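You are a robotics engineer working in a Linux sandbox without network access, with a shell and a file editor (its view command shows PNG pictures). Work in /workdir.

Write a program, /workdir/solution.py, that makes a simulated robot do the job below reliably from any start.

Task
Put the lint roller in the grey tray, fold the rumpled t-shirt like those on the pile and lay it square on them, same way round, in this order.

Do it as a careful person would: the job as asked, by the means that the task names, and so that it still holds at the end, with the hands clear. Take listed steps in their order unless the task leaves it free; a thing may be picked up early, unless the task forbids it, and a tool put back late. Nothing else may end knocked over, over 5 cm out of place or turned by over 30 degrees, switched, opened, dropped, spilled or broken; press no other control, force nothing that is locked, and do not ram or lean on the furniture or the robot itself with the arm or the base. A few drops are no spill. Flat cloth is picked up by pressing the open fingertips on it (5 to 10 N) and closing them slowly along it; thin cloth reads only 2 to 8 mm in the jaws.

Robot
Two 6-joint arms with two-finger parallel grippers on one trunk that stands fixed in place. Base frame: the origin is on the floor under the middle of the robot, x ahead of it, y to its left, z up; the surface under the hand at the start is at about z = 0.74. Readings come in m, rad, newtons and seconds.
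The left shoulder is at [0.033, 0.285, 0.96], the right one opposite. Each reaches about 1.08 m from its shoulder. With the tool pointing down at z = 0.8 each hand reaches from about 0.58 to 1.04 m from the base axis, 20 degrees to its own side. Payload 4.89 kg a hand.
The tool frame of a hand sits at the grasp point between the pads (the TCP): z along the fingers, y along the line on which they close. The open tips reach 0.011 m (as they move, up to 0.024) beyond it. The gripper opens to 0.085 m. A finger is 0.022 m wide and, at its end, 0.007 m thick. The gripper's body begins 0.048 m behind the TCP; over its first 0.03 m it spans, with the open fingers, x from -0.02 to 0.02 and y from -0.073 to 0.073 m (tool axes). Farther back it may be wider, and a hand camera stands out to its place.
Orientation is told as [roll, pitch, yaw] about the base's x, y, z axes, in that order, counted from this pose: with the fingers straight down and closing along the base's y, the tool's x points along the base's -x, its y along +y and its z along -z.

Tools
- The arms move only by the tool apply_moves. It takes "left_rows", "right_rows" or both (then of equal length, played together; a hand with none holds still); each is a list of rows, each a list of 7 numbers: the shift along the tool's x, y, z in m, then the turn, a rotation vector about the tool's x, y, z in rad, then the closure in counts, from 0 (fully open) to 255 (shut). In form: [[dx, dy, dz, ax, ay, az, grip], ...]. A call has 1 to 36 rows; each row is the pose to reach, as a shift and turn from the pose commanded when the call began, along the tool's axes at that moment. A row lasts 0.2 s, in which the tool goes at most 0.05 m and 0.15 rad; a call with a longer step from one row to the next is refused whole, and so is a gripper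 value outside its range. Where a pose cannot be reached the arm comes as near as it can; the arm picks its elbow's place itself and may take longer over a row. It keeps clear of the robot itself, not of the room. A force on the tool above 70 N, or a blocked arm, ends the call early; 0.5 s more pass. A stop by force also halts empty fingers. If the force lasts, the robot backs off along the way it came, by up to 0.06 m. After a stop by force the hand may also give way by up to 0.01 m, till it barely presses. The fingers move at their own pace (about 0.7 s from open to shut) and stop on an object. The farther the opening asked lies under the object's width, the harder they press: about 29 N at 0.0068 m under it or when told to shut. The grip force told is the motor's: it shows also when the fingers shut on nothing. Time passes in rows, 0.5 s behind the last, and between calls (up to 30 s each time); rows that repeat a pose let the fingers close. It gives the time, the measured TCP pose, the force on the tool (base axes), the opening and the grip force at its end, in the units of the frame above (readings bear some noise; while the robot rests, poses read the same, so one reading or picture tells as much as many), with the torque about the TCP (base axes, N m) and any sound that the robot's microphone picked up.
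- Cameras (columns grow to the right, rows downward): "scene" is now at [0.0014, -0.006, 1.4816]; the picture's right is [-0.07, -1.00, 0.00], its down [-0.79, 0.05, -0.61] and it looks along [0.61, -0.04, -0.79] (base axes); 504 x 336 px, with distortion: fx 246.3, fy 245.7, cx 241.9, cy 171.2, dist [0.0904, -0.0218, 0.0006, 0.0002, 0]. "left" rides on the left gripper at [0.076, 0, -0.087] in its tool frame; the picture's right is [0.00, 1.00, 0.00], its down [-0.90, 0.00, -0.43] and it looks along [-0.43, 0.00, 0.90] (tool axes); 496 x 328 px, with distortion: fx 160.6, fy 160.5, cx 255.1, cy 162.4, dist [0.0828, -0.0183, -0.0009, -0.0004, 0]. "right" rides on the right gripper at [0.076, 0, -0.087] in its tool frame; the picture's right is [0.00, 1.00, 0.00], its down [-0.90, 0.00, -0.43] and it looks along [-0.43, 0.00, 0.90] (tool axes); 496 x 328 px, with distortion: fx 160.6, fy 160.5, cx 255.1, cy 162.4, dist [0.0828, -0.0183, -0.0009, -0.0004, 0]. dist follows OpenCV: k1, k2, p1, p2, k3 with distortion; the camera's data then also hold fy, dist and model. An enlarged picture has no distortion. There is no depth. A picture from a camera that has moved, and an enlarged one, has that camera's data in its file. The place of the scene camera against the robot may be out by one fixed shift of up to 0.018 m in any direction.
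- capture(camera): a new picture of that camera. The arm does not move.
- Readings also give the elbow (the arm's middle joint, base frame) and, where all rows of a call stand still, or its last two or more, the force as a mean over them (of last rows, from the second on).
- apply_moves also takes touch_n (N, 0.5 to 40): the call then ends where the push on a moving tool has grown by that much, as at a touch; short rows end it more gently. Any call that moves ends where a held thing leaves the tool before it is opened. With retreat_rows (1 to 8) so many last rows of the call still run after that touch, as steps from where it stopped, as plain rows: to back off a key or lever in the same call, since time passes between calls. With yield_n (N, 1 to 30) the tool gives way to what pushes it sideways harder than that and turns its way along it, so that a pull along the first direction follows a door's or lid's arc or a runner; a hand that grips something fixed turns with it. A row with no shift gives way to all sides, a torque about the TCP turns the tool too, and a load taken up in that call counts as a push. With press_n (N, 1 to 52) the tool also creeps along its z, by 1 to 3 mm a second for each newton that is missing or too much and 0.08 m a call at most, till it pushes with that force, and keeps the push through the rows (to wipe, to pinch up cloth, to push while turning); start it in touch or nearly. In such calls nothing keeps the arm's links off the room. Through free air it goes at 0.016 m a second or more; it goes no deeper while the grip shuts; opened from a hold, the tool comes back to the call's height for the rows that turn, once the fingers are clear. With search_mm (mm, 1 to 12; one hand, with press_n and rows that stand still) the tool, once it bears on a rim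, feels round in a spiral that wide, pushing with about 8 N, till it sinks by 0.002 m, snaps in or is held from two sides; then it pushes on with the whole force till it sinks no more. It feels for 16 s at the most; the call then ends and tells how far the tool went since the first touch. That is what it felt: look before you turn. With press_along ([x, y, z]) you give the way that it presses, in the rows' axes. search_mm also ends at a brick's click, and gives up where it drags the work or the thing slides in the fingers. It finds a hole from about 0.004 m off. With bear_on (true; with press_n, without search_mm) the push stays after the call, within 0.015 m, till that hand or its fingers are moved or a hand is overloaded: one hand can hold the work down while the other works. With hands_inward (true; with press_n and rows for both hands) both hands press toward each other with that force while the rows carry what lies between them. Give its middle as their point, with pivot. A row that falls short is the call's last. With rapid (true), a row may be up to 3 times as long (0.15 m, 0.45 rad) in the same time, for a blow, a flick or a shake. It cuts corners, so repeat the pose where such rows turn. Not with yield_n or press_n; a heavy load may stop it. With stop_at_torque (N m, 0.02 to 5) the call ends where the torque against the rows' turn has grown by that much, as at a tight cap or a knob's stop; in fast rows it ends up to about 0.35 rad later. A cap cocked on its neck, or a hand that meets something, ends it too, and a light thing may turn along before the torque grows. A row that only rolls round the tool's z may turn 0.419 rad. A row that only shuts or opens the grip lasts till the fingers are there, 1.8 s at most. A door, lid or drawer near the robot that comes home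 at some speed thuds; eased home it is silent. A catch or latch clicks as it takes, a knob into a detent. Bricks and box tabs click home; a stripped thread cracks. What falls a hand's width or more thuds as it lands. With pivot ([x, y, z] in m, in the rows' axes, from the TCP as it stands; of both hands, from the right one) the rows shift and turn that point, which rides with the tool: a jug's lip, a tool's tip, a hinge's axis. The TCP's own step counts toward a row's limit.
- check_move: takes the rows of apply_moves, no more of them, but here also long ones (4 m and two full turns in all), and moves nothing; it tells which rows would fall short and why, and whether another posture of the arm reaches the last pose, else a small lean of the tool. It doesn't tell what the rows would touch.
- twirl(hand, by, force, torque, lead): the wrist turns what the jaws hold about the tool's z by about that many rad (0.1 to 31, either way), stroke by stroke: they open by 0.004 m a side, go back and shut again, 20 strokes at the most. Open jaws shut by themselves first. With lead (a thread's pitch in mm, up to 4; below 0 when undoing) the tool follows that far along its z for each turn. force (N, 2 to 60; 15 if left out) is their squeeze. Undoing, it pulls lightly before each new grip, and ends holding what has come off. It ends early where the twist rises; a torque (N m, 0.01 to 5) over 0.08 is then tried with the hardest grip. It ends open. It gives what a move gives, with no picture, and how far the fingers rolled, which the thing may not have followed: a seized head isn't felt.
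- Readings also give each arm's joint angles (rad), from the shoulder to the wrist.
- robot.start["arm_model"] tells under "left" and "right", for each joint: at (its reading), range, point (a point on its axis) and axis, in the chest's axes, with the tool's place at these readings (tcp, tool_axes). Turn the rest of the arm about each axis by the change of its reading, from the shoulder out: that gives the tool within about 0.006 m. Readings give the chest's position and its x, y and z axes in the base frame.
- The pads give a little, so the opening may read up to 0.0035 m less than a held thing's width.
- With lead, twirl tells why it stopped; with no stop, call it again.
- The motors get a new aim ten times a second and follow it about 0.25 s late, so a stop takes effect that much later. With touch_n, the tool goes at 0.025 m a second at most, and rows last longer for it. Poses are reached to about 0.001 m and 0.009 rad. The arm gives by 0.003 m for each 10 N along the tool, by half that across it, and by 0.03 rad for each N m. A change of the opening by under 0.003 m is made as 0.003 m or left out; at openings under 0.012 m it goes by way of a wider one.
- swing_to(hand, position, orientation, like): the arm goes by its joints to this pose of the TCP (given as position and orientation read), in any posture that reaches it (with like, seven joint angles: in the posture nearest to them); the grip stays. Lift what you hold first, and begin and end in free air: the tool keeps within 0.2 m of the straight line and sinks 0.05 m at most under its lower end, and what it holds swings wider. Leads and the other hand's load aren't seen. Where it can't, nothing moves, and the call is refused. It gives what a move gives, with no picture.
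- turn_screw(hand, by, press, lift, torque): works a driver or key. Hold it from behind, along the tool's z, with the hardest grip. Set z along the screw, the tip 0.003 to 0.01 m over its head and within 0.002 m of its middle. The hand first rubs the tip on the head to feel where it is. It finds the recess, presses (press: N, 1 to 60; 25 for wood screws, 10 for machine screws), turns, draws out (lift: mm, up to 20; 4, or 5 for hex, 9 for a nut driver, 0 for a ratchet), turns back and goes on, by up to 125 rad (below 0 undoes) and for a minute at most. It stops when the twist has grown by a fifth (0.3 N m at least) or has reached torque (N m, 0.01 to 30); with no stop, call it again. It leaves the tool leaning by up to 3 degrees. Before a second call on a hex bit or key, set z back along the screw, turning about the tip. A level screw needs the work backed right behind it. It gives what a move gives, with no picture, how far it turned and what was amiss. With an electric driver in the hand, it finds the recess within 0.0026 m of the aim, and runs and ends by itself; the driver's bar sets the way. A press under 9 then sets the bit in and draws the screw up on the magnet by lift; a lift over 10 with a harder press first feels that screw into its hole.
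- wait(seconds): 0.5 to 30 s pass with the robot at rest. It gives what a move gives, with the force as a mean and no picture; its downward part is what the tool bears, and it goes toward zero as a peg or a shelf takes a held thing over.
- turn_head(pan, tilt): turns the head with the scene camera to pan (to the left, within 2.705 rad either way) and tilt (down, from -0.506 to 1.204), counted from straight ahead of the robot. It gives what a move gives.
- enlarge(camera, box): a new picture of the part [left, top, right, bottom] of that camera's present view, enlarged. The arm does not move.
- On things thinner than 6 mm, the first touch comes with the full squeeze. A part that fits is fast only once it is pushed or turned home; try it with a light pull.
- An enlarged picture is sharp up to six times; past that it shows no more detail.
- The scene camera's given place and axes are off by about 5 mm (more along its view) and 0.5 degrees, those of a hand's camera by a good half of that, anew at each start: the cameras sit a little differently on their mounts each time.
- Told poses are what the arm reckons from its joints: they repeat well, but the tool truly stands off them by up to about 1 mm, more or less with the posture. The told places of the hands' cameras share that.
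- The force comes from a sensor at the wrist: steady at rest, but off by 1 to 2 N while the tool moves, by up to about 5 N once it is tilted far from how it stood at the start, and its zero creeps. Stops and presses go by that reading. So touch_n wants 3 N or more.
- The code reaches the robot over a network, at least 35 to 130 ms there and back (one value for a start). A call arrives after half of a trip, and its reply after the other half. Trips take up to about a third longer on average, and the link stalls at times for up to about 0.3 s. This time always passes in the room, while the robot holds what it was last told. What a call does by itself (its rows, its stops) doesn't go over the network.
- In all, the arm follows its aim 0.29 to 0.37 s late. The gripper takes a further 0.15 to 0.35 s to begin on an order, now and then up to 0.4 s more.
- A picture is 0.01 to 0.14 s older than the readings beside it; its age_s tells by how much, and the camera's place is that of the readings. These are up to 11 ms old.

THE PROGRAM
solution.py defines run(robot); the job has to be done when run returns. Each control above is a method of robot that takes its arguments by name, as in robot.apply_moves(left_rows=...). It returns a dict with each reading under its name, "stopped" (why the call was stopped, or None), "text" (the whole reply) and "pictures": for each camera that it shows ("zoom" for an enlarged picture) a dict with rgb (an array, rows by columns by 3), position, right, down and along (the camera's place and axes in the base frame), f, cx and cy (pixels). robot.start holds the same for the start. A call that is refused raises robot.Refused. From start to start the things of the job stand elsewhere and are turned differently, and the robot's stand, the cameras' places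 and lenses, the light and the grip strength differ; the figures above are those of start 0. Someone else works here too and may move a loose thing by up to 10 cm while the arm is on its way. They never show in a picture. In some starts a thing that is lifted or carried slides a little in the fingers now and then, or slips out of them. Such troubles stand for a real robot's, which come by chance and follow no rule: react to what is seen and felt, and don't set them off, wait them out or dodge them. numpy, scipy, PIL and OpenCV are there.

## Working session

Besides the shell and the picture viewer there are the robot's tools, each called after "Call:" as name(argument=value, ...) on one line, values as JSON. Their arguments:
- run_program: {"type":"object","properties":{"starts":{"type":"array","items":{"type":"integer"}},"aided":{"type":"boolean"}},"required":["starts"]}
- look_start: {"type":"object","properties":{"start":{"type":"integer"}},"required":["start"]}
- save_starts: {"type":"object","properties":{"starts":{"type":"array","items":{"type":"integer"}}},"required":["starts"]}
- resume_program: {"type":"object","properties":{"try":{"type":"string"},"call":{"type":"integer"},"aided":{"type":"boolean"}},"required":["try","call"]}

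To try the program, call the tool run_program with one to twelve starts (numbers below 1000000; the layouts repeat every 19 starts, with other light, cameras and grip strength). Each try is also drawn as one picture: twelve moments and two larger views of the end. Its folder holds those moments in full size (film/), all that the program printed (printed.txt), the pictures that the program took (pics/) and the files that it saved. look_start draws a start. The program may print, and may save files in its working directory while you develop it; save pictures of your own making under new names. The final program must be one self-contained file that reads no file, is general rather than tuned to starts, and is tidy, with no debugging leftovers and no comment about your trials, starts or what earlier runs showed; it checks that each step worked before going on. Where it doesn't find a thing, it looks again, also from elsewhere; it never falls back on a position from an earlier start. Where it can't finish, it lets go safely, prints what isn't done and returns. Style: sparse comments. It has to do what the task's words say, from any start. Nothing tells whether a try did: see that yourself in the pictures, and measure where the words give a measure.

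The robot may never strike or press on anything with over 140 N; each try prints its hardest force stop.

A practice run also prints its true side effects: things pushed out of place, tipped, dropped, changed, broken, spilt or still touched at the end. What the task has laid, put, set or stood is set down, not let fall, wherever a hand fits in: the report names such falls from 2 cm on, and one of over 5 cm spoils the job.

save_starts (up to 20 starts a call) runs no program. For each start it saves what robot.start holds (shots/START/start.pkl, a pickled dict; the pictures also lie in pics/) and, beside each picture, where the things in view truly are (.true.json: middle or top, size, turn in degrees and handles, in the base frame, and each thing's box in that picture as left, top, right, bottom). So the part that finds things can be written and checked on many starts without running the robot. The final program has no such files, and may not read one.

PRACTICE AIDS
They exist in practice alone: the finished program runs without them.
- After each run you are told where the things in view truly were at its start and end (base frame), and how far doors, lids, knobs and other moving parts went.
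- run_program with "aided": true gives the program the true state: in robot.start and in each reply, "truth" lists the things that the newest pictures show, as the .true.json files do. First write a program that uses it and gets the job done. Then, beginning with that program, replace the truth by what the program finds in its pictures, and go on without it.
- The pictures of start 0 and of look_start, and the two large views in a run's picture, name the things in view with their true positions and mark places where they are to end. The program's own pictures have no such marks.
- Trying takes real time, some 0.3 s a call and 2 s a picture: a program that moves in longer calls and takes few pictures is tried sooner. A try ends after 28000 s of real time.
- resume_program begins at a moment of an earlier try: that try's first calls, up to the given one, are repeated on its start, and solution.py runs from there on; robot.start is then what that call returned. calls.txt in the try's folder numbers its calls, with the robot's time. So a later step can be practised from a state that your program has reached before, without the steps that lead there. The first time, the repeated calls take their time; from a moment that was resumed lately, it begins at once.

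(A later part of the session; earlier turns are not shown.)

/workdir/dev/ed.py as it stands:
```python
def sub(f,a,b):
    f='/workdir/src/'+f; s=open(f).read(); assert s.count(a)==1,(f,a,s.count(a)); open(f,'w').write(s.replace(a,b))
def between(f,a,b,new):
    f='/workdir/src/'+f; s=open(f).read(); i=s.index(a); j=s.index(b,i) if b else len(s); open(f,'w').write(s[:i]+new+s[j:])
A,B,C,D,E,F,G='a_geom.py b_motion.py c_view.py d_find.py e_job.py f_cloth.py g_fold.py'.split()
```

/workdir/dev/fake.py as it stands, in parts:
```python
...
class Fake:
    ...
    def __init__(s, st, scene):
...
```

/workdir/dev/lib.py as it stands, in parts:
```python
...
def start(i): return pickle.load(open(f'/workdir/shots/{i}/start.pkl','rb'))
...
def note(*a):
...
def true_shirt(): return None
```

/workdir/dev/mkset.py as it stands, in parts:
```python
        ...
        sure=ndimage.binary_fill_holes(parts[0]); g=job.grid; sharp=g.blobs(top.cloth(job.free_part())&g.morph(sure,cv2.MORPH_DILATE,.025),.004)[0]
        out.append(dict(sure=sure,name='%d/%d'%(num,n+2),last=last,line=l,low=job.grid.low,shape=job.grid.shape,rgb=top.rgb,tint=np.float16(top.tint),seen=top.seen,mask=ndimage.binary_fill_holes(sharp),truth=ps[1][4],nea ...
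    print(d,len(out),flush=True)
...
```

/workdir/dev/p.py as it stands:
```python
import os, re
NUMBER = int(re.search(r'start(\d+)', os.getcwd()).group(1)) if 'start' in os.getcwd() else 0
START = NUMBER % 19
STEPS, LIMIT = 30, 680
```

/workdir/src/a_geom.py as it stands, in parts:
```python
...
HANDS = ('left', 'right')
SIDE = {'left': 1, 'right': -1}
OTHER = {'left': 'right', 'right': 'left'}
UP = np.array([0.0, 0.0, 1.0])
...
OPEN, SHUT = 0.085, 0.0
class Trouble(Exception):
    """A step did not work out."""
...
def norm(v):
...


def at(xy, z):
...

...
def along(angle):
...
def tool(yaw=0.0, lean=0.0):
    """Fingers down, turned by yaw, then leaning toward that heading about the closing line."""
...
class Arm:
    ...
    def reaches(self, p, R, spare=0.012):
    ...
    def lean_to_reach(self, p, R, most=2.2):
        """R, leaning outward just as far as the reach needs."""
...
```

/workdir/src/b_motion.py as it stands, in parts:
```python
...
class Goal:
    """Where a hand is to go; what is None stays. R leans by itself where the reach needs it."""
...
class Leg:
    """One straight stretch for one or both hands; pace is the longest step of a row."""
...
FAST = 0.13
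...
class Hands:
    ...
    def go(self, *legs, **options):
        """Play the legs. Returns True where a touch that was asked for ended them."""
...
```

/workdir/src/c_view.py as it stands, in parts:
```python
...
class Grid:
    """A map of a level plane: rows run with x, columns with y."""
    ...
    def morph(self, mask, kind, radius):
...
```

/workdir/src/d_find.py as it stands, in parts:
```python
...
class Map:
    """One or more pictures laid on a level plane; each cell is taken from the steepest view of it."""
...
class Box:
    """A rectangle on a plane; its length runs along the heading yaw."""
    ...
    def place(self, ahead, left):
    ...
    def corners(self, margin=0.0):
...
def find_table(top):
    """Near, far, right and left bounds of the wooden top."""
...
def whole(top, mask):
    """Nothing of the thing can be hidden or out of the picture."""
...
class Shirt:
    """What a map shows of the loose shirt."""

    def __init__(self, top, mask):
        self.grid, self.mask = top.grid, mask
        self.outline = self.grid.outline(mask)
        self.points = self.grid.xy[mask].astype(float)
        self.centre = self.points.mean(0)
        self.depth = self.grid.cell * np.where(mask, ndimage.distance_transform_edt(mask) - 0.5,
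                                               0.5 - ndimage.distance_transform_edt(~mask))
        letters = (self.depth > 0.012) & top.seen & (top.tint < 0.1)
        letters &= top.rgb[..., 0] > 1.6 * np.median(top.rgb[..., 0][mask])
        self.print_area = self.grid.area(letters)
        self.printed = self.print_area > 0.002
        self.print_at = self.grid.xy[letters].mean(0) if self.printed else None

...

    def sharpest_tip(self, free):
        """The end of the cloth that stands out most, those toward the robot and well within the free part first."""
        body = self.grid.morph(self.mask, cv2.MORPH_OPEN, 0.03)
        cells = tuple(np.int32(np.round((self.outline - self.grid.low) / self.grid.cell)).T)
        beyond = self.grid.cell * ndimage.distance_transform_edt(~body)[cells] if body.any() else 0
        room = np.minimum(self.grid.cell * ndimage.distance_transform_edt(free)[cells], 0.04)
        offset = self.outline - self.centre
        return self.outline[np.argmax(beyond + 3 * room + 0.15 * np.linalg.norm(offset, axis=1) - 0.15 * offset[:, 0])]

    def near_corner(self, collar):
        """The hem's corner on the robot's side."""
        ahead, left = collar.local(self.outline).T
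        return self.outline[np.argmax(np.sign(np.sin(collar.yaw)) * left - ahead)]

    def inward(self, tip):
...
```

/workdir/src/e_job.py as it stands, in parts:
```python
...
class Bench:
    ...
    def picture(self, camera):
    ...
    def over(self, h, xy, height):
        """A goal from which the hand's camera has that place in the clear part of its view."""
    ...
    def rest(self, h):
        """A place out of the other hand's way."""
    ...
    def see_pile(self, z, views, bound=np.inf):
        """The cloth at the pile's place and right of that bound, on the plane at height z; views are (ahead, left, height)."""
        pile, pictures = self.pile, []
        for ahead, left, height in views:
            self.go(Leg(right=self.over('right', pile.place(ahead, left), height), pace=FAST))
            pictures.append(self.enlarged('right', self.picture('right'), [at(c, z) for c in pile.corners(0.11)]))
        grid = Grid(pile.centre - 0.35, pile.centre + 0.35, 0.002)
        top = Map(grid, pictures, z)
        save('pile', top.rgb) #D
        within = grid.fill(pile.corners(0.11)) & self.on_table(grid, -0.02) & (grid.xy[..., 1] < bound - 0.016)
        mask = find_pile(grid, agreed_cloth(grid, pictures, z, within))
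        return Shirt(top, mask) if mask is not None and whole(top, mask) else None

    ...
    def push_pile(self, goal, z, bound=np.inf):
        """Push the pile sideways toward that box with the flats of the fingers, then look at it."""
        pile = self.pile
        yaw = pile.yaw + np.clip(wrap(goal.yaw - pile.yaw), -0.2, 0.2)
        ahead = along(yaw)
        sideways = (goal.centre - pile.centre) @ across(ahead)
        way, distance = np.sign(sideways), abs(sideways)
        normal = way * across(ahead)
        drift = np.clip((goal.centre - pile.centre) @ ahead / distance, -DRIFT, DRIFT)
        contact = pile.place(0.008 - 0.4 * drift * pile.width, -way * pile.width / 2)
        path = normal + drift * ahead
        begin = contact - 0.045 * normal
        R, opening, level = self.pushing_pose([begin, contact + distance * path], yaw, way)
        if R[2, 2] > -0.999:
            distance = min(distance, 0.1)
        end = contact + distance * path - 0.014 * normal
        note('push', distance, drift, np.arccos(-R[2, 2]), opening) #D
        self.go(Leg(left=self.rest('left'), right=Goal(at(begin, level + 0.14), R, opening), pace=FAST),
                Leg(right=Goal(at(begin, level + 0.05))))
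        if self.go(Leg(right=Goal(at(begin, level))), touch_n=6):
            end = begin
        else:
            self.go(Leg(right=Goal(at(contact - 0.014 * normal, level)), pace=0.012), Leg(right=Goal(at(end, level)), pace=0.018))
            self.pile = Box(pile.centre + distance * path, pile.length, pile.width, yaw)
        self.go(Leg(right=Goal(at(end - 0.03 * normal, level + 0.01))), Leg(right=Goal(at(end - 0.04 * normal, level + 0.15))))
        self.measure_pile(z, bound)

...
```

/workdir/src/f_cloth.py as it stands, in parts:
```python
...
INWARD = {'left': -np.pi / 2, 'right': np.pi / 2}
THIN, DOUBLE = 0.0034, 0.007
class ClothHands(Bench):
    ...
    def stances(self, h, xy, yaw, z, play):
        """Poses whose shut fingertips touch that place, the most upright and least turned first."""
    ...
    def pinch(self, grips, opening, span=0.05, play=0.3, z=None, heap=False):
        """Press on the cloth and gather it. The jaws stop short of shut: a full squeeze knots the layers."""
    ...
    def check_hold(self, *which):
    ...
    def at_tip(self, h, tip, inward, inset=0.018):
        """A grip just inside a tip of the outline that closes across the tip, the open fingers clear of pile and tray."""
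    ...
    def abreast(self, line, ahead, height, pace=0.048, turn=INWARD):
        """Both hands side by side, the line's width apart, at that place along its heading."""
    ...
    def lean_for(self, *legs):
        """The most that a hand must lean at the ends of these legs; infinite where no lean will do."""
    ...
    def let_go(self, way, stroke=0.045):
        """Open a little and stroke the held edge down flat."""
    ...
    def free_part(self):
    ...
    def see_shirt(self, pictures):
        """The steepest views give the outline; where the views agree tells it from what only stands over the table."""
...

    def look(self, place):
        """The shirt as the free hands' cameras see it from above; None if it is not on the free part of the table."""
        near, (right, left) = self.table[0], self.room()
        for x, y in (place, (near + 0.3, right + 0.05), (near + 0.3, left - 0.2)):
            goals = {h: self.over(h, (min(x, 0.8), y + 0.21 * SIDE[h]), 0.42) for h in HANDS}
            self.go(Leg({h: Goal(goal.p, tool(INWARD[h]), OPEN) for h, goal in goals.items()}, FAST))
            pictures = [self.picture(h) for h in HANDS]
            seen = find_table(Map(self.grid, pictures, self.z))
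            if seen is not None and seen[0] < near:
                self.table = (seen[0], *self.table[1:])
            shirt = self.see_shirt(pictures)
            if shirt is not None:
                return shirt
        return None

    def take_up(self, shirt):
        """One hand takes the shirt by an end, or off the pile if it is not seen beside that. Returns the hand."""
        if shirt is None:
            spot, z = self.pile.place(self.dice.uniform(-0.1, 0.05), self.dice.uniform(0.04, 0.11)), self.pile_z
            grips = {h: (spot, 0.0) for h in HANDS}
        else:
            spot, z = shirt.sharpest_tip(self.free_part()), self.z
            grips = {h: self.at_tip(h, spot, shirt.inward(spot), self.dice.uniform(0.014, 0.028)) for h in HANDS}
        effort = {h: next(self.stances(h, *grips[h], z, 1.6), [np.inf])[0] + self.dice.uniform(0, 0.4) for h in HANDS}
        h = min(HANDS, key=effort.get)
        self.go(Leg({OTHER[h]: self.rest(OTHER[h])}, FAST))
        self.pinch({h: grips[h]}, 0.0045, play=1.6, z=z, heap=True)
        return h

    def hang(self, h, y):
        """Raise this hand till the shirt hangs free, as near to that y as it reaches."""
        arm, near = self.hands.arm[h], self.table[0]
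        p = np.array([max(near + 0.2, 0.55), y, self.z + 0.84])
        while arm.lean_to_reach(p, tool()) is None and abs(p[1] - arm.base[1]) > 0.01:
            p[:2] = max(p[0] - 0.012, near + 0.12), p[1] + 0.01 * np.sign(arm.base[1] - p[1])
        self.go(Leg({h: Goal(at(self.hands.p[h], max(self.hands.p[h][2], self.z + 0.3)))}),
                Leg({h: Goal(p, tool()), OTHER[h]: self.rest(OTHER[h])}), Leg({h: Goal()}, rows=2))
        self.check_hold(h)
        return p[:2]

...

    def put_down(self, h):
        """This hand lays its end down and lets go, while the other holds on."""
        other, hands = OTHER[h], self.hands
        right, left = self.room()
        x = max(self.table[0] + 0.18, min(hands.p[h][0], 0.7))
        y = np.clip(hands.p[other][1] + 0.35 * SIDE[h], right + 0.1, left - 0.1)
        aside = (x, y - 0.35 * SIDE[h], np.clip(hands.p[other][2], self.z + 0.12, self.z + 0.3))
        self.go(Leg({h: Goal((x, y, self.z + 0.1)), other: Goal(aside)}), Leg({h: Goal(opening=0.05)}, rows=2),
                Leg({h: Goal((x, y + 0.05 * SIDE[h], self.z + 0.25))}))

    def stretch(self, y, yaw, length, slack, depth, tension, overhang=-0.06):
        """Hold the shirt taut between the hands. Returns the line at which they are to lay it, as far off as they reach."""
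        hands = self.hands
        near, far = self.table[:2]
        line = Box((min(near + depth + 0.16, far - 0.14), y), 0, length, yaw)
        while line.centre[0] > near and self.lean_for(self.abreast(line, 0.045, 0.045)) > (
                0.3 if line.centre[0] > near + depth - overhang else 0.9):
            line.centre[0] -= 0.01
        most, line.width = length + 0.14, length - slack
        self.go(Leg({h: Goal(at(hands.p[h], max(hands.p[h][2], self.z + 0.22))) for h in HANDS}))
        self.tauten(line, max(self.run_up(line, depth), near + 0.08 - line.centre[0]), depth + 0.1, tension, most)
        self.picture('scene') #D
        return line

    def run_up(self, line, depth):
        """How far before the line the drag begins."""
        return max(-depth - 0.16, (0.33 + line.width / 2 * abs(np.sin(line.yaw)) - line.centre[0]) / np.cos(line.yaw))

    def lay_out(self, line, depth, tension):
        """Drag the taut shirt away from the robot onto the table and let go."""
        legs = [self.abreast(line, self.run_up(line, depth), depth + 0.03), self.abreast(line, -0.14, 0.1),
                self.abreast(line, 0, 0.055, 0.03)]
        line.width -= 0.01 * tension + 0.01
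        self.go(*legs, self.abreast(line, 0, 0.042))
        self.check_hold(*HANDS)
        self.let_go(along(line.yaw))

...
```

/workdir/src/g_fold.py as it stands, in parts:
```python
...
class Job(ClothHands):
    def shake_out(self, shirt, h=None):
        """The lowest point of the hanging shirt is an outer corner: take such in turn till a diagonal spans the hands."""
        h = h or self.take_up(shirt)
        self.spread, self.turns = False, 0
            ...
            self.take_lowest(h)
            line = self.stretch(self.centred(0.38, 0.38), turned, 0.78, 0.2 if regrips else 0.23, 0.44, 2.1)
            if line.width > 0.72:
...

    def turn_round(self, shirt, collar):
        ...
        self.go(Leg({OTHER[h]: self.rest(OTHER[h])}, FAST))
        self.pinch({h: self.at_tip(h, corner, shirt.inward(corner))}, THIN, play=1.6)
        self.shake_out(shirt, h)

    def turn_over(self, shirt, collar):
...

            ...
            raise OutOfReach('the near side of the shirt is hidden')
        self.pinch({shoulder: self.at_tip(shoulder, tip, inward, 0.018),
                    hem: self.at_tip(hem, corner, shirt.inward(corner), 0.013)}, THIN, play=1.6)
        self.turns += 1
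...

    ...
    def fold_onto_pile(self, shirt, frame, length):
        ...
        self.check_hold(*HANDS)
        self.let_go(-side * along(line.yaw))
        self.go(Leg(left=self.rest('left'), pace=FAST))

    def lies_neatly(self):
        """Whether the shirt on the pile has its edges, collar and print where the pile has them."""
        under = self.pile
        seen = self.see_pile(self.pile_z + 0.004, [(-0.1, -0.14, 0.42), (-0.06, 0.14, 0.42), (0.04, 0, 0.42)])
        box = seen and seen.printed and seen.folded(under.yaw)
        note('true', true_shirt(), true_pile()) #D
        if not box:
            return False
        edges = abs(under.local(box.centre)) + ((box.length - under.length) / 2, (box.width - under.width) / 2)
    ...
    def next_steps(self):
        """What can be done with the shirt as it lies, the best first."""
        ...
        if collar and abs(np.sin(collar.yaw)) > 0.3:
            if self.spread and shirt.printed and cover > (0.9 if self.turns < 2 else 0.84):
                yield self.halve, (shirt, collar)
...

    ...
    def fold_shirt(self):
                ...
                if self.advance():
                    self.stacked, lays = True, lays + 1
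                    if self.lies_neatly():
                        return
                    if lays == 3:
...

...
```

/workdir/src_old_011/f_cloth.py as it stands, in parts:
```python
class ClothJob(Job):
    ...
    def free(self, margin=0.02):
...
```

View /workdir/v/m.png

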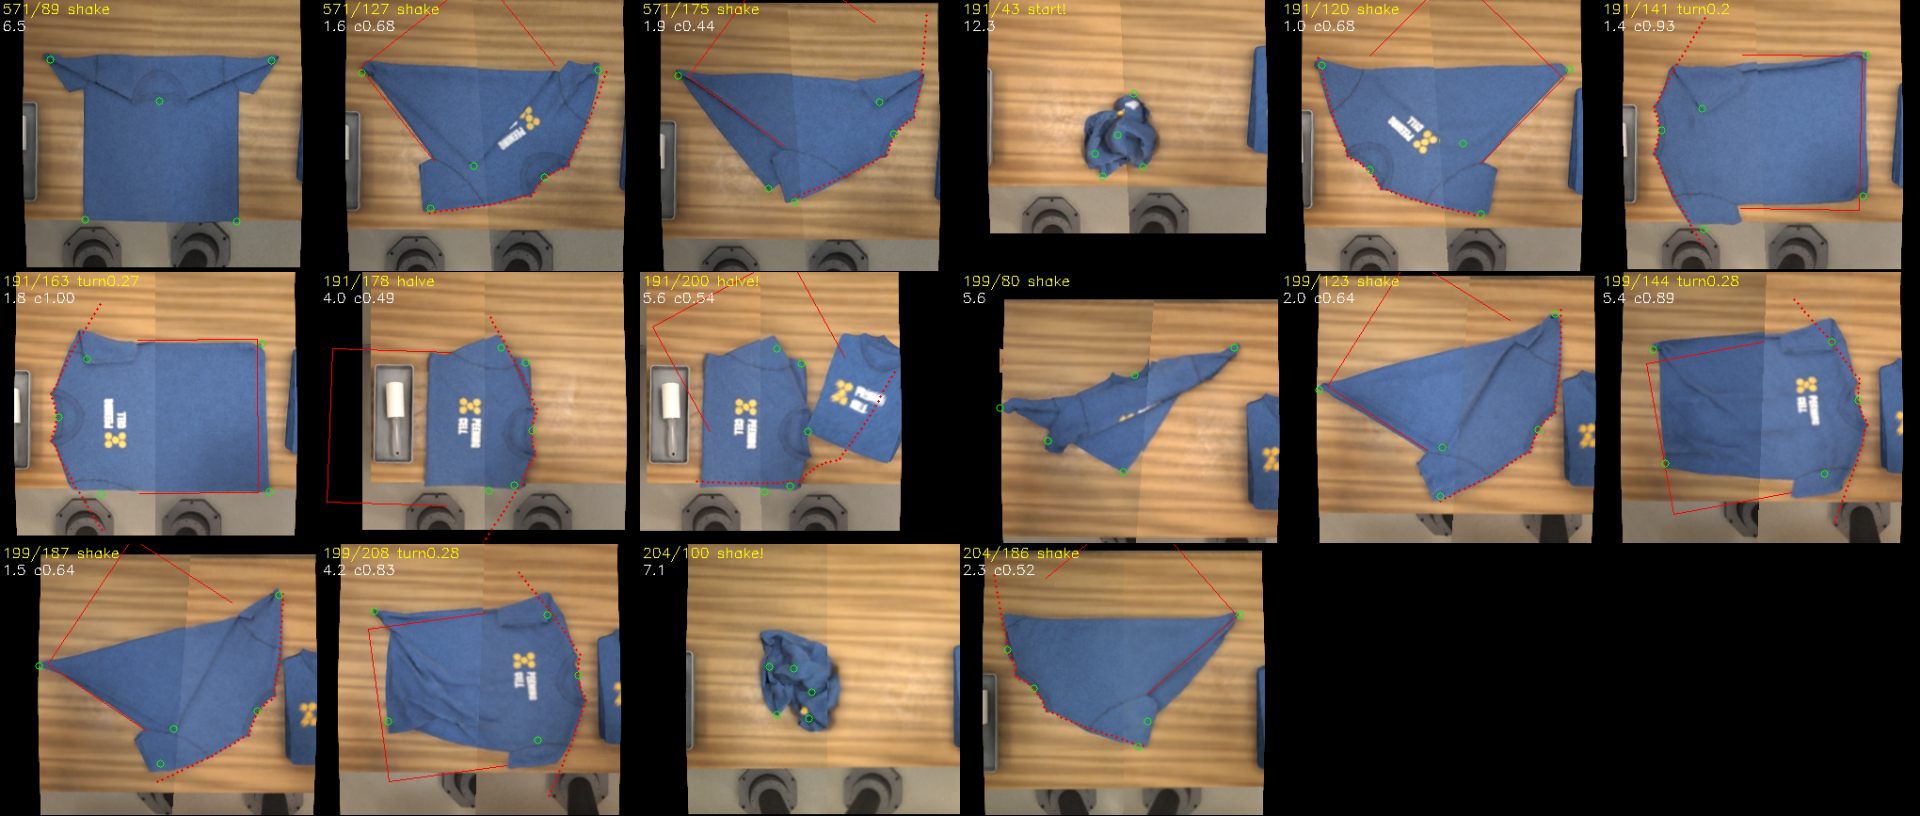

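```bash
cd /workdir && grep -n -m1 -A7 "^# push" runs/022_start579/log.txt | cut -c1-170; for s in 571 572 574 576 578 580 581 582 583 586 588; do grep -A2 "^# push" runs/022_start$s/log.txt | grep -E "^[0-9]+ apply[123] " | head -2 | cut -c1-90; done; cat > /tmp/r.py <<'EOF'
exec(open('/workdir/dev/fake.py').read())
f=Fake(start(1),None); job=Job(f)
for h,y in (('left',.42),('left',.1),('left',-.2),('left',.8)):
    for yaw in (0,.8,1.57):
        out=[]
        for x in np.arange(.8,1.2,.01):
            s=next(job.stances(h,np.array([x,y]),yaw,.74,1.6),None)
            if s is None: break
            out.append((x,np.arccos(-s[2][2,2])))
        d=lambda x: round(np.hypot(x-.06,y-.42),3)
        if out: print(h,y,yaw,'upright to',d(max([x for x,l in out if l<.06]+[0])),'lean<.4',d(max([x for x,l in out if l<.41]+[0])),'last',d(out[-1][0]))
for x in (.33,.3,.27):
    for z in (.65,.45):
        print(x,z,[round(job.lean_for(job.abreast(Box((x,y),0,.58,0),0,z)),2) for y in (-.1,0,.2,.4)])
EOF
python3 /tmp/r.py
```

```text
28:# push 0.071 -0.025 0.000 0.085
29-31 apply8 r91 t48.0 L[0.450 0.896 1.141] F[-0.6 -0.1 0.3] o85.1 R[0.645 0.094 0.799] F[0.0 0.1 0.3] o85.1 
30-32 apply2 r95 t51.0 R[0.645 0.093 0.751] F[-0.8 0.2 1.5] o85.1 stopped in row 2 (right hand): the force on the tool changed by as much as was asked; the commanded 
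31-33 apply4 r96 t52.4 R[0.645 0.137 0.903] F[0.1 0.2 0.1] o85.1 
32-34 apply6 r98 t54.3 R[0.651 -0.086 1.160] F[0.2 -0.5 -0.5] o85.1 
33-# pile [0.640 -0.086] 0.353 0.275 1.407 0.779 [-0.019 0.031] 73.92 [[[0.645 -0.085 0.769] -88] [[0.662 -0.079 0.749] -91]]
34-37 apply6 r103 t57.4 L[0.570 0.670 1.160] F[0.2 0.0 0.2] o85.1 R[0.495 0.249 1.161] F[-0.2 -0.3 -0.1] o85.1 
35-# truth [[[0.425 0.468 0.742] [0.563 0.458 0.741] [0.488 0.353 0.743] [0.488 0.510 0.741]] [0.705 0.445 0.749] 0.130 0.878]
32 apply2 r105 t52.1 R[0.678 0.017 0.755] F[0.1 0.6 0.6] o85.1 
391 apply2 r9041 t749.9 R[0.693 -0.391 0.754] F[-0.6 0.1 0.0] o85.1 
311 apply2 r6508 t522.6 R[0.569 -0.724 0.752] F[0.5 -0.9 0.7] o85.1 
357 apply2 r7133 t588.9 R[0.534 -0.060 0.753] F[0.6 -0.3 0.6] o84.8 
164 apply2 r3202 t256.2 R[0.525 -0.771 0.754] F[0.6 0.3 0.6] o85.1 
209 apply2 r4091 t325.1 R[0.524 -0.082 0.752] F[0.6 -0.3 1.0] o85.1 
350 apply2 r7485 t634.3 R[0.659 -0.770 0.755] F[0.5 0.2 0.8] o85.3 
397 apply2 r8103 t708.2 R[0.642 -0.061 0.753] F[0.8 -0.2 0.8] o85.3 
136 apply2 r2558 t219.2 R[0.592 -0.740 0.752] F[0.2 -0.2 0.8] o84.9 
182 apply2 r3301 t291.0 R[0.590 -0.051 0.753] F[0.4 0.3 0.2] o85.2 
left 0.42 0 upright to 0.91 lean<.4 1.0 last 1.04
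left 0.42 0.8 upright to 0.91 lean<.4 0.97 last 1.04
left 0.42 1.57 upright to 0.9 lean<.4 0.93 last 1.04
left 0.1 0 upright to 0.908 lean<.4 0.993 last 1.04
left 0.1 0.8 upright to 0.908 lean<.4 0.936 last 1.04
left 0.1 1.57 upright to 0.908 lean<.4 0.936 last 1.04
left -0.2 0 upright to 0.623 lean<.4 0.973 last 1.044
left -0.2 0.8 upright to 0.623 lean<.4 0.623 last 1.044
left -0.2 1.57 upright to 0.623 lean<.4 0.965 last 1.044
left 0.8 0 upright to 0.913 lean<.4 0.986 last 1.042
left 0.8 0.8 upright to 0.913 lean<.4 0.986 last 1.042
left 0.8 1.57 upright to 0.904 lean<.4 0.94 last 1.042
0.33 0.65 [np.float64(0.0), np.float64(0.0), np.float64(0.0), np.float64(0.16)]
0.33 0.45 [np.float64(0.0), np.float64(0.0), np.float64(0.0), np.float64(0.0)]
0.3 0.65 [np.float64(0.0), np.float64(0.0), np.float64(0.0), np.float64(0.12)]
0.3 0.45 [np.float64(0.0), np.float64(0.0), np.float64(0.0), np.float64(0.0)]
0.27 0.65 [np.float64(0.0), np.float64(0.0), np.float64(0.0), np.float64(0.08)]
0.27 0.45 [np.float64(0.0), np.float64(0.0), np.float64(0.0), np.float64(0.0)]
```

```bash
cd /workdir && cat > /tmp/e3.py <<'EOF'
exec(open('/workdir/dev/ed.py').read())
sub(D,"""    def __init__(self, top, mask):
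        self.grid, self.mask = top.grid, mask
""","""    def __init__(self, top, mask, sure=None):
        self.grid, self.mask, self.sure = top.grid, mask, mask if sure is None else sure
        self.whole = whole(top, mask)
""")
between(D,"    def sharpest_tip(self, free):","    def near_corner",'''    def sharpest_tip(self, free):
        """The end of the cloth that stands out most, those toward the robot and well within the free part first."""
        outline, body = self.grid.outline(self.sure), self.grid.morph(self.sure, cv2.MORPH_OPEN, 0.03)
        cells = tuple(np.int32(np.round((outline - self.grid.low) / self.grid.cell)).T)
        beyond = self.grid.cell * ndimage.distance_transform_edt(~body)[cells] if body.any() else 0
        room = np.minimum(self.grid.cell * ndimage.distance_transform_edt(free)[cells], 0.04)
        offset = outline - self.centre
        return outline[np.argmax(free[cells] + beyond + 3 * room + 0.15 * np.linalg.norm(offset, axis=1) - 0.15 * offset[:, 0])]

''')
sub(E,"        return Shirt(top, mask) if mask is not None and whole(top, mask) else None","        return Shirt(top, mask) if mask is not None and whole(top, mask) else None")
sub(E,"""        if self.go(Leg(right=Goal(at(begin, level))), touch_n=6):
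            end = begin
        else:
""","""        touched = self.go(Leg(right=Goal(at(begin, level))), touch_n=6)
        if self.hands.p['right'][2] > level + 0.006:
            end = begin
        else:
            level += 0.002 * touched
""")
between(F,"    def look(self, place):","    def take_up(self",'''    def look_at(self, x, y):
        goals = {h: self.over(h, (min(x, 0.8), y + 0.21 * SIDE[h]), 0.42) for h in HANDS}
        self.go(Leg({h: Goal(goal.p, tool(INWARD[h]), OPEN) for h, goal in goals.items()}, FAST))
        pictures = [self.picture(h) for h in HANDS]
        seen = find_table(Map(self.grid, pictures, self.z))
        if seen is not None and seen[0] < self.table[0]:
            self.table = (seen[0], *self.table[1:])
        return self.see_shirt(pictures)

    def look(self, place):
        """The shirt as the free hands' cameras see it from above; None if it is not on the free part of the table."""
        near, (right, left) = self.table[0], self.room()
        for x, y in (place, (near + 0.3, right + 0.05), (near + 0.3, left - 0.2)):
            shirt = self.look_at(x, y)
            if shirt is not None:
                middle = (shirt.outline.min(0) + shirt.outline.max(0)) / 2
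                return shirt if shirt.whole or norm(middle - (x, y)) < 0.04 else self.look_at(*middle) or shirt
        return None

''')
sub(F,"            spot, z = shirt.sharpest_tip(self.free_part()), self.z\n",
"""            reach = np.min([np.linalg.norm(self.grid.xy - arm.base[:2], axis=2) for arm in self.hands.arm.values()], 0)
            spot, z = shirt.sharpest_tip(self.free_part() & (reach < 1.01)), self.z
""")
between(F,"    def hang(self, h, y):","    def put_down(self",'''    def hang(self, h, y, height=0.84):
        """Raise this hand till the shirt hangs free, as near to that y as it reaches."""
        arm, near = self.hands.arm[h], self.table[0]
        p = np.array([max(near + 0.2, 0.55), y, self.z + height])
        while arm.lean_to_reach(p, tool()) is None and abs(p[1] - arm.base[1]) > 0.01:
            p[:2] = max(p[0] - 0.012, near + 0.12), p[1] + 0.01 * np.sign(arm.base[1] - p[1])
        self.go(Leg({h: Goal(at(self.hands.p[h], max(self.hands.p[h][2], self.z + 0.3)))}),
                Leg({h: Goal(p, tool()), OTHER[h]: self.rest(OTHER[h])}), Leg({h: Goal()}, rows=2))
        self.check_hold(h)
        return p[:2]

    def trail(self, h, height):
        """Hang the shirt from this hand and trail its lower end on the table. Returns the other hand's view of that."""
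        right, left = self.room()
        x, y = self.hang(h, max(right + 0.12, -0.12) if h == 'left' else min(max(right + 0.42, 0.1), left - 0.12), height)
        note('hang', self.hands.p[h], true_shirt() and (true_shirt()['own_corners'], true_shirt()['neck'])) #D
        run = np.clip(left + 0.03 - y, 0.3, 0.44) if h == 'left' else 0.44
        view = self.over(OTHER[h], (x + 0.03, y - (0.44 - run) / 2 * SIDE[h]), 0.33)
        end = max(x, self.table[0] + 0.2), y + run * SIDE[h], self.z + height - 0.04 - 0.76 * run
        self.go(Leg({h: Goal(end), OTHER[h]: view}))
        return view

    def take_lowest(self, h):
        """The other hand takes the lower end of the shirt that this one holds; a short hang needs a lower trail."""
        other, hands = OTHER[h], self.hands
        for height in (0.84, 0.6):
            view = self.trail(h, height)
            for inset in (0.018, 0.026, 0.034):
                self.check_hold(h)
                shirt = self.see_shirt([self.picture(other)])
                ends = [] if shirt is None else shirt.outline[(hands.p[h][1] - shirt.outline[:, 1]) * SIDE[h] > 0.1]
                if not len(ends):
                    break
                tip = ends[np.argmax(np.linalg.norm(ends - hands.p[h][:2], axis=1))]
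                try:
                    return self.pinch({other: self.at_tip(other, tip, shirt.inward(tip), inset)}, THIN, play=1.6)
                except Trouble as trouble:
                    print('Trying the lower end again:', trouble)
                    note('TROUBLE', trouble) #D
                self.go(Leg({other: Goal(hands.p[other] + 0.03 * UP, opening=0.05)}),
                        Leg({h: Goal(hands.p[h] - 0.04 * UP), other: view}))
            self.go(Leg({other: self.rest(other)}, FAST))
        raise Trouble('the lower end of the shirt could not be taken')

''')
sub(F,"tension, overhang=-0.06):","tension, overhang):")
sub(F,"far - 0.14), y)","far - 0.11), y)")
sub(F,"(0.33 + line.width / 2","(0.29 + line.width / 2")
between(F,'        """Drag the taut shirt away','        line.width -= 0.01 * tension','''        """Drag the taut shirt away from the robot onto the table and let go. What the drag cannot draw out is left at its start."""
        start = self.run_up(line, depth)
        legs = [self.abreast(line, start, min(depth + 0.03, -start - 0.04)), self.abreast(line, -0.14, 0.1),
                self.abreast(line, 0, 0.055, 0.03)]
''')
sub(G,"0.2 if regrips else 0.23, 0.44, 2.1)","0.2 if regrips else 0.23, 0.44, 2.1, 0.0)")
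sub(G,"tip, inward, 0.018),","tip, inward, 0.021),")
sub(G,"shirt.inward(corner), 0.013)}","shirt.inward(corner))}")
sub(G,"cover > (0.9 if self.turns < 2 else 0.84)","cover > (0.88 if self.turns < 2 else 0.84)")
sub(G,"""        self.let_go(-side * along(line.yaw))
        self.go(Leg(left=self.rest('left'), pace=FAST))
""","""        self.let_go(-side * along(line.yaw))
        self.go(Leg(left=self.rest('left'), pace=FAST))

    def pat_down(self):
        \"\"\"Press the springy corners of the fold flat.\"\"\"
        for left in (-0.11, 0.11):
            spot = at(self.pile.place(-0.152, left), self.pile_z)
            self.go(Leg(right=Goal(spot + 0.13 * UP, tool(), 0.025), pace=FAST), Leg(right=Goal(spot + 0.07 * UP)))
            self.go(Leg(right=Goal(spot + 0.03 * UP), pace=0.005), touch_n=12)
            self.go(Leg(right=Goal(), rows=3), Leg(right=Goal(spot + 0.15 * UP)))
""")
sub(G,"""                    self.stacked, lays = True, lays + 1
""","""                    self.stacked, lays = True, lays + 1
                    self.pat_down()
""")
EOF
python3 /tmp/e3.py && sed -i 's/out.append(dict(sure=sure,/out.append(dict(table=job.table,pile=vars(pile),tray=vars(tray),sure=sure,/' dev/mkset.py && cat dev/fake.py && python3 dev/mkset.py dev/set3.pkl runs/022_start* | tail -1
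```

```text
"""Kinematic dry run: catches crashes and reach trouble; pictures are redrawn from a flat top view of a saved run."""
exec(open('/workdir/dev/lib.py').read())
class Refused(Exception): pass
class Fake:
    Refused=Refused
    def __init__(s, st, scene):
        s.start=st; s.H=Hands(types.SimpleNamespace(start=st)); s.clock=0; s.scene=scene
        s.p=dict(s.H.p); s.R=dict(s.H.R); s.o={h:OPEN for h in HANDS}; s.calls=0
    def reply(s,**k):
        o={'clock':s.clock,'stopped':None,'text':'','pictures':{}}
        for h in HANDS:
            o[h+'_position']=list(s.p[h]); o[h+'_orientation']=list(Rotation.from_matrix(s.R[h]@DOWNWARD.T).as_euler('xyz')); o[h+'_force']=[0,-SIDE[h]*max(0,60*(norm(s.p['left']-s.p['right'])-getattr(s,'taut',0.5))),0]; o[h+'_finger_force']=8; o[h+'_opening']=max(s.o[h],0.004)
        o.update(k); return o
    def apply_moves(s,rapid=False,touch_n=None,**kw):
        s.calls+=1; k={}
        for h in HANDS:
            rows=kw.get(h+'_rows')
            if rows is None: continue
            assert 1<=len(rows)<=36
            p0,R0=s.p[h],s.R[h]; lp,lR=p0,R0
            for r in rows:
                p=p0+R0@r[:3]; R=R0@rotation(r[3:6]); m=3 if rapid else 1
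                if norm(p-lp)>0.05*m+1e-6 or norm(rotvec(lR.T@R))>0.15*m+1e-6: raise Refused('long step')
                if s.H.arm[h].solve(p,R) is None: print('   UNREACHABLE row',h,np.round(p,3))
                lp,lR=p,R
                if touch_n==4 and p[2]<(0.764 if h=='left' else 0.802): k={'stopped':'as was asked'}; break
            s.p[h],s.R[h],s.o[h]=lp,lR,OPEN*(1-r[6]/255); n=len(rows)
        s.clock+=0.5+0.2*n
        return s.reply(**k)
    def cam(s,c):
        pic=dict(s.start['pictures'][c])
        if c!='scene':
            p,R=s.p[c],s.R[c]; pic.update(position=p+R@[0.076,0,-0.087],right=R@[0,1,0],down=R@unit([-.9,0,-.43]),along=R@unit([-.43,0,.9]))
        return pic
    def draw(s,pic,shape):
        v,u=np.indices(shape); d=((u-pic['cx'])/pic['f'])[...,None]*pic['right']+((v-pic['cy'])/pic['f'])[...,None]*pic['down']+np.array(pic['along'])
        t=(0.75-pic['position'][2])/np.minimum(d[...,2],-1e-3); xy=np.array(pic['position'][:2])+t[...,None]*d[...,:2]
        grid,rgb=s.scene(s)
        return dict(pic,dist=None,fy=pic['f'],rgb=cv2.remap(rgb,np.float32(grid.pixels(xy)),None,cv2.INTER_LINEAR,borderValue=(90,90,90)))
    def capture(s,camera):
        pic=s.cam(camera); return s.reply(pictures={camera:s.draw(pic,pic['rgb'].shape[:2])})
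    def enlarge(s,camera,box):
        pic=s.cam(camera); k=500/max(box[2]-box[0],box[3]-box[1]); pic.update(f=pic['f']*k,cx=(pic['cx']-box[0])*k,cy=(pic['cy']-box[1])*k)
        return s.reply(pictures={'zoom':s.draw(pic,(int(k*(box[3]-box[1])),int(k*(box[2]-box[0]))))})
    def turn_head(s,**k): return s.reply()
    def wait(s,seconds): s.clock+=seconds; return s.reply()
    def check_move(s,**k): return {'text':'every row is in reach'}
runs/022_start588 112
```

```bash
cd /workdir && cat > dev/t31.py <<'EOF'
"""first step chosen at each recorded look, dry"""
exec(open('/workdir/dev/t13.py').read().split("YAW={")[0])
import re
D=pickle.load(open(sys.argv[2] if len(sys.argv)>2 else 'dev/set3.pkl','rb'))
outs=[]
def note(*a):
    if a[0]=='OUT': outs.append('%s:%s'%(a[1],str(a[2])[:22]))
    if a[0]=='turn': outs.append('out%.2f d%s c%s'%(a[1],np.round(1e3*a[2]),np.round(1e3*a[3])))
for e in D:
    if not re.match(sys.argv[1],e['name']): continue
    i=int(e['name'].split('/')[0])%19; outs.clear()
    f=Fake(start(i),None); job=Job(f); job.table=e['table']; g=job.grid=Grid(e['low'],e['low']+0.003*(np.array(e['shape'])-1.2),0.003)
    job.tray=Box(**e['tray']); job.pile=job.home=job.waiting=Box(**e['pile']); job.pile_z=.779; job.picture=lambda c: None
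    top=types.SimpleNamespace(grid=g,rgb=e['rgb'],tint=np.float32(e['tint']),seen=e['seen']); S=Shirt(top,e['mask'],e['sure'])
    job.spread=e['last'].startswith('turn0.28'); job.turns=1; job.place=S.centre; f.step=e['name']
    def look(place):
        x,y=place; goals={h:job.over(h,(min(x,0.8),y+0.21*SIDE[h]),0.42) for h in HANDS}
        job.go(Leg({h:Goal(goal.p,tool(INWARD[h]),OPEN) for h,goal in goals.items()},FAST)); return S
    job.look=look
    def mp(z,b=0): job.go(Leg(right=job.over('right', job.pile.place(0.01, 0), 0.42), pace=FAST))
    job.measure_pile=mp
    _taut=job.tauten
    def tauten(line,*a): f.taut=line.width+0.17*(line.width>.54 and a[2]<2.3)+.05; r=_taut(line,*a); f.taut=9; outs.append('x%.2f'%line.centre[0]); return r
    job.tauten=tauten; f.taut=9
    def see(pics):
        h=max(HANDS,key=lambda h:f.p[h][2]-10*(f.o[h]>0.02)); return shirt(job,Box(f.p[h][:2]-[0,SIDE[h]*.22],.1,.36,0).corners())
    job.see_shirt=see
    res='-'
    try:
        for step,args in job.next_steps():
            try: step(*args); res=step.__name__; break
            except OutOfReach as t: note('OUT',step.__name__,t)
    except Exception as t: res='EXC '+repr(t)+traceback.format_exc()[-300:]
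    print(e['name'],e['last'],'W' if S.whole else 'cut','->',res,*outs)
EOF
(python3 dev/t31.py '57[1246]' | grep -v "^571/[12][0-9][0-9] shake?" > /tmp/a.txt &  python3 dev/t31.py '57[89]|58' > /tmp/b.txt; wait); cat /tmp/a.txt /tmp/b.txt | cut -c1-170
```

```text
571/89 shake W -> shake_out x1.01
571/127 shake W -> turn_over out0.20 d[-4. -1.] c[ 2. -5.] x1.03
571/175 shake W -> shake_out out0.28 d[-12.  -5.] c[15. 35.] turn_over:the shirt cannot be re x1.01
572/76 shake! cut -> shake_out x0.86
572/110 shake! W -> shake_out x0.86
572/125 shake!! W -> shake_out x0.86
572/158 shake! W -> shake_out x0.86
572/247 shake W -> shake_out x0.86
572/263 turn0.28 W -> shake_out x0.86
572/351 shake W -> shake_out x0.86
574/98 shake W -> turn_over out0.20 d[-9.  2.] c[-12.  -5.] x0.95
574/140 shake W -> turn_over out0.20 d[-14.   3.] c[  2. -18.] x0.95
574/161 turn0.2 W -> turn_over out0.28 d[-3.  4.] c[ 78. -17.] x0.95
574/182 turn0.28 W -> halve
574/219 shake W -> turn_over out0.28 d[-12.  -3.] c[-14.  17.] x0.95
574/229 turn0.28! W -> turn_over out0.28 d[-10.  -2.] c[-19.  11.] x0.95
574/250 turn0.28 W -> halve
574/269 turn0.2 W -> turn_over out0.28 d[2. 3.] c[22. -8.] x0.95
574/287 turn0.28 W -> halve
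574/305 halve W -> fold_onto_pile
576/91 shake W -> shake_out x0.82
576/130 shake W -> turn_over out0.20 d[-7.  1.] c[-44. -20.] x0.86
576/151 turn0.2 W -> turn_over out0.28 d[ 4. -7.] c[ 94. -17.] x0.86
576/187 shake W -> turn_over out0.28 d[-11.  -2.] c[-62.  24.] x0.86
576/209 turn0.28 W -> halve
576/228 turn0.2 W -> turn_over out0.28 d[-2. -3.] c[37. 18.] x0.86
576/248 turn0.28 W -> halve
576/309 shake W -> shake_out x0.82
576/349 shake W -> turn_over out0.28 d[-4. -1.] c[-11.  17.] x0.86
576/371 turn0.28 W -> halve
578/94 shake W -> turn_over out0.20 d[-8.  2.] c[ -5. -16.] x0.91
578/115 turn0.2 W -> turn_over out0.28 d[-0.  1.] c[55. -1.] x0.91
578/133 turn0.28 W -> halve
578/158 halve W -> fold_onto_pile
579/96 shake W -> turn_over out0.28 d[-12.  -6.] c[-16.  15.] x0.84
579/124 turn0.28 W -> shake_out x0.81
579/157 shake W -> shake_out out0.20 d[-7.  1.] c[40. 17.] turn_over:the shirt cannot be re x0.81
579/190 shake W -> shake_out x0.81
579/225 shake W -> turn_over out0.20 d[-5. -2.] c[-27. -22.] x0.90
579/250 turn0.2 W -> turn_over out0.28 d[-0. -1.] c[159. -43.] x0.84
579/270 turn0.28 W -> turn_over halve:the middle of the shir turn_round:the shirt cannot be re out0.20 d[-1. -3.] c[104. -21.] x0.90
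579/320 shake W -> shake_out x0.81
579/339 turn0.28 W -> turn_over out0.20 d[-10.  -8.] c[-43. -91.] x0.90
579/395 shake W -> shake_out out0.20 d[-7. -0.] c[23.  2.] turn_over:the shirt cannot be re x0.81
579/413 turn0.2 W -> turn_over out0.25 d[-4.  7.] c[50. -2.] x0.89
580/67 shake W -> turn_over out0.20 d[-5.  3.] c[55. 14.] x0.95
580/85 turn0.2 W -> turn_over out0.28 d[ 1. -1.] c[ 45. 166.] x0.95
580/123 shake W -> turn_over out0.20 d[-13.   4.] c[  9. -30.] x0.95
580/143 turn0.2 W -> turn_over out0.28 d[-1.  3.] c[ 54. -15.] x0.95
580/161 turn0.28 W -> halve
580/219 shake W -> shake_out x0.92
580/255 shake W -> turn_over out0.28 d[ 4. -1.] c[ 6. -5.] x0.95
580/276 turn0.28 W -> turn_over out0.20 d[-3.  5.] c[126.  62.] x0.95
580/293 turn0.2 W -> turn_over out0.28 d[-2.  3.] c[ 41. -14.] x0.95
580/313 turn0.28 W -> halve
580/335 turn0.2 W -> shake_out x0.92
580/372 shake W -> shake_out x0.92
581/83 shake W -> turn_over out0.28 d[-10.   3.] c[-4.  3.] x0.97
581/101 turn0.28 W -> turn_over out0.28 d[ 2. -3.] c[95. 99.] x0.97
581/115 turn0.28 W -> turn_over out0.20 d[-13.  15.] c[ -3. 116.] x1.01
581/130 turn0.2 W -> turn_over out0.28 d[ 1. -1.] c[106.  -6.] x0.97
581/149 turn0.28 W -> halve
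581/187 shake W -> turn_over out0.28 d[-18.  -4.] c[-26.  10.] x0.97
581/206 turn0.28 W -> halve
581/226 turn0.2 W -> turn_over out0.28 d[-3. -5.] c[31.  1.] x0.97
581/245 turn0.28 W -> halve
581/267 turn0.2 W -> shake_out x0.98
581/285 turn0.28 W -> turn_over out0.20 d[-1. -1.] c[ 26. -88.] x1.01
581/320 shake W -> turn_over out0.28 d[-11.  -3.] c[-12.   7.] x0.97
581/339 turn0.28 W -> halve
581/357 turn0.2 W -> turn_over out0.28 d[0. 0.] c[ 10. -34.] x0.97
581/377 turn0.28 W -> halve
582/90 shake W -> turn_over out0.20 d[-8. -2.] c[ 56. -47.] x0.96
582/110 turn0.2 W -> turn_over out0.28 d[-1. -1.] c[ 33. -18.] x0.96
582/130 turn0.28 W -> halve
582/167 shake W -> turn_over out0.20 d[-10.   2.] c[-4. 25.] x0.96
582/184 turn0.2 W -> turn_over out0.28 d[-8. 14.] c[ 47. -21.] x0.94
582/206 turn0.28 W -> halve
582/233 halve W -> fold_onto_pile
582/306 shake W -> turn_over out0.28 d[2. 0.] c[26. -2.] x0.96
582/327 turn0.28 W -> halve
582/344 halve W -> fold_onto_pile
583/137 shake W -> turn_over out0.20 d[-9.  3.] c[29. -2.] x1.01
583/157 turn0.2 W -> turn_over out0.28 d[-1.  2.] c[ 45. -27.] x0.97
583/176 turn0.28 W -> halve
583/199 turn0.2 W -> shake_out x0.98
583/233 shake W -> shake_out x0.98
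583/270 shake W -> turn_over out0.28 d[2. 1.] c[ 72. -24.] x0.97
583/292 turn0.28 W -> halve
583/310 turn0.2 W -> turn_over out0.28 d[-2. -3.] c[28. 12.] x0.97
583/327 turn0.28 W -> halve
583/351 turn0.2 W -> turn_over out0.28 d[-0. -1.] c[18. 27.] x0.97
583/370 turn0.28 W -> halve
586/70 shake W -> turn_over out0.28 d[-1.  0.] c[17. 14.] x0.95
586/91 turn0.28 W -> turn_over out0.28 d[0. 0.] c[76. 85.] x0.95
586/106 turn0.28 W -> turn_over out0.20 d[-10.  13.] c[14. 84.] x0.95
586/130 halve W -> fold_onto_pile
588/67 shake W -> shake_out x0.98
588/106 shake W -> turn_over out0.20 d[-8.  3.] c[37.  0.] x1.01
588/126 turn0.2 W -> turn_over out0.28 d[-2.  3.] c[ 61. -21.] x0.97
588/147 turn0.28 W -> halve
588/162 halve W -> turn_over out0.20 d[ -1. -14.] c[104. 186.] x1.01
588/202 shake W -> turn_over out0.20 d[-5. -1.] c[  7. -37.] x1.01
588/221 turn0.2 W -> turn_over out0.28 d[-1. -1.] c[ 98. -61.] x0.97
588/237 turn0.28 W -> turn_over out0.20 d[ -7. -10.] c[  48. -104.] x1.01
588/257 turn0.2 W -> turn_over out0.28 d[-4. -4.] c[ 18. -48.] x0.97
588/276 turn0.28 W -> halve
588/298 halve W -> shake_out x0.98
588/330 shake W -> turn_over out0.20 d[-7.  3.] c[52. 11.] x1.01
588/350 turn0.2 W -> turn_over out0.28 d[-3.  4.] c[ 57. -17.] x0.97
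588/369 turn0.28 W -> halve
588/385 halve W -> turn_over out0.20 d[0. 3.] c[  89. -199.] x1.01
```

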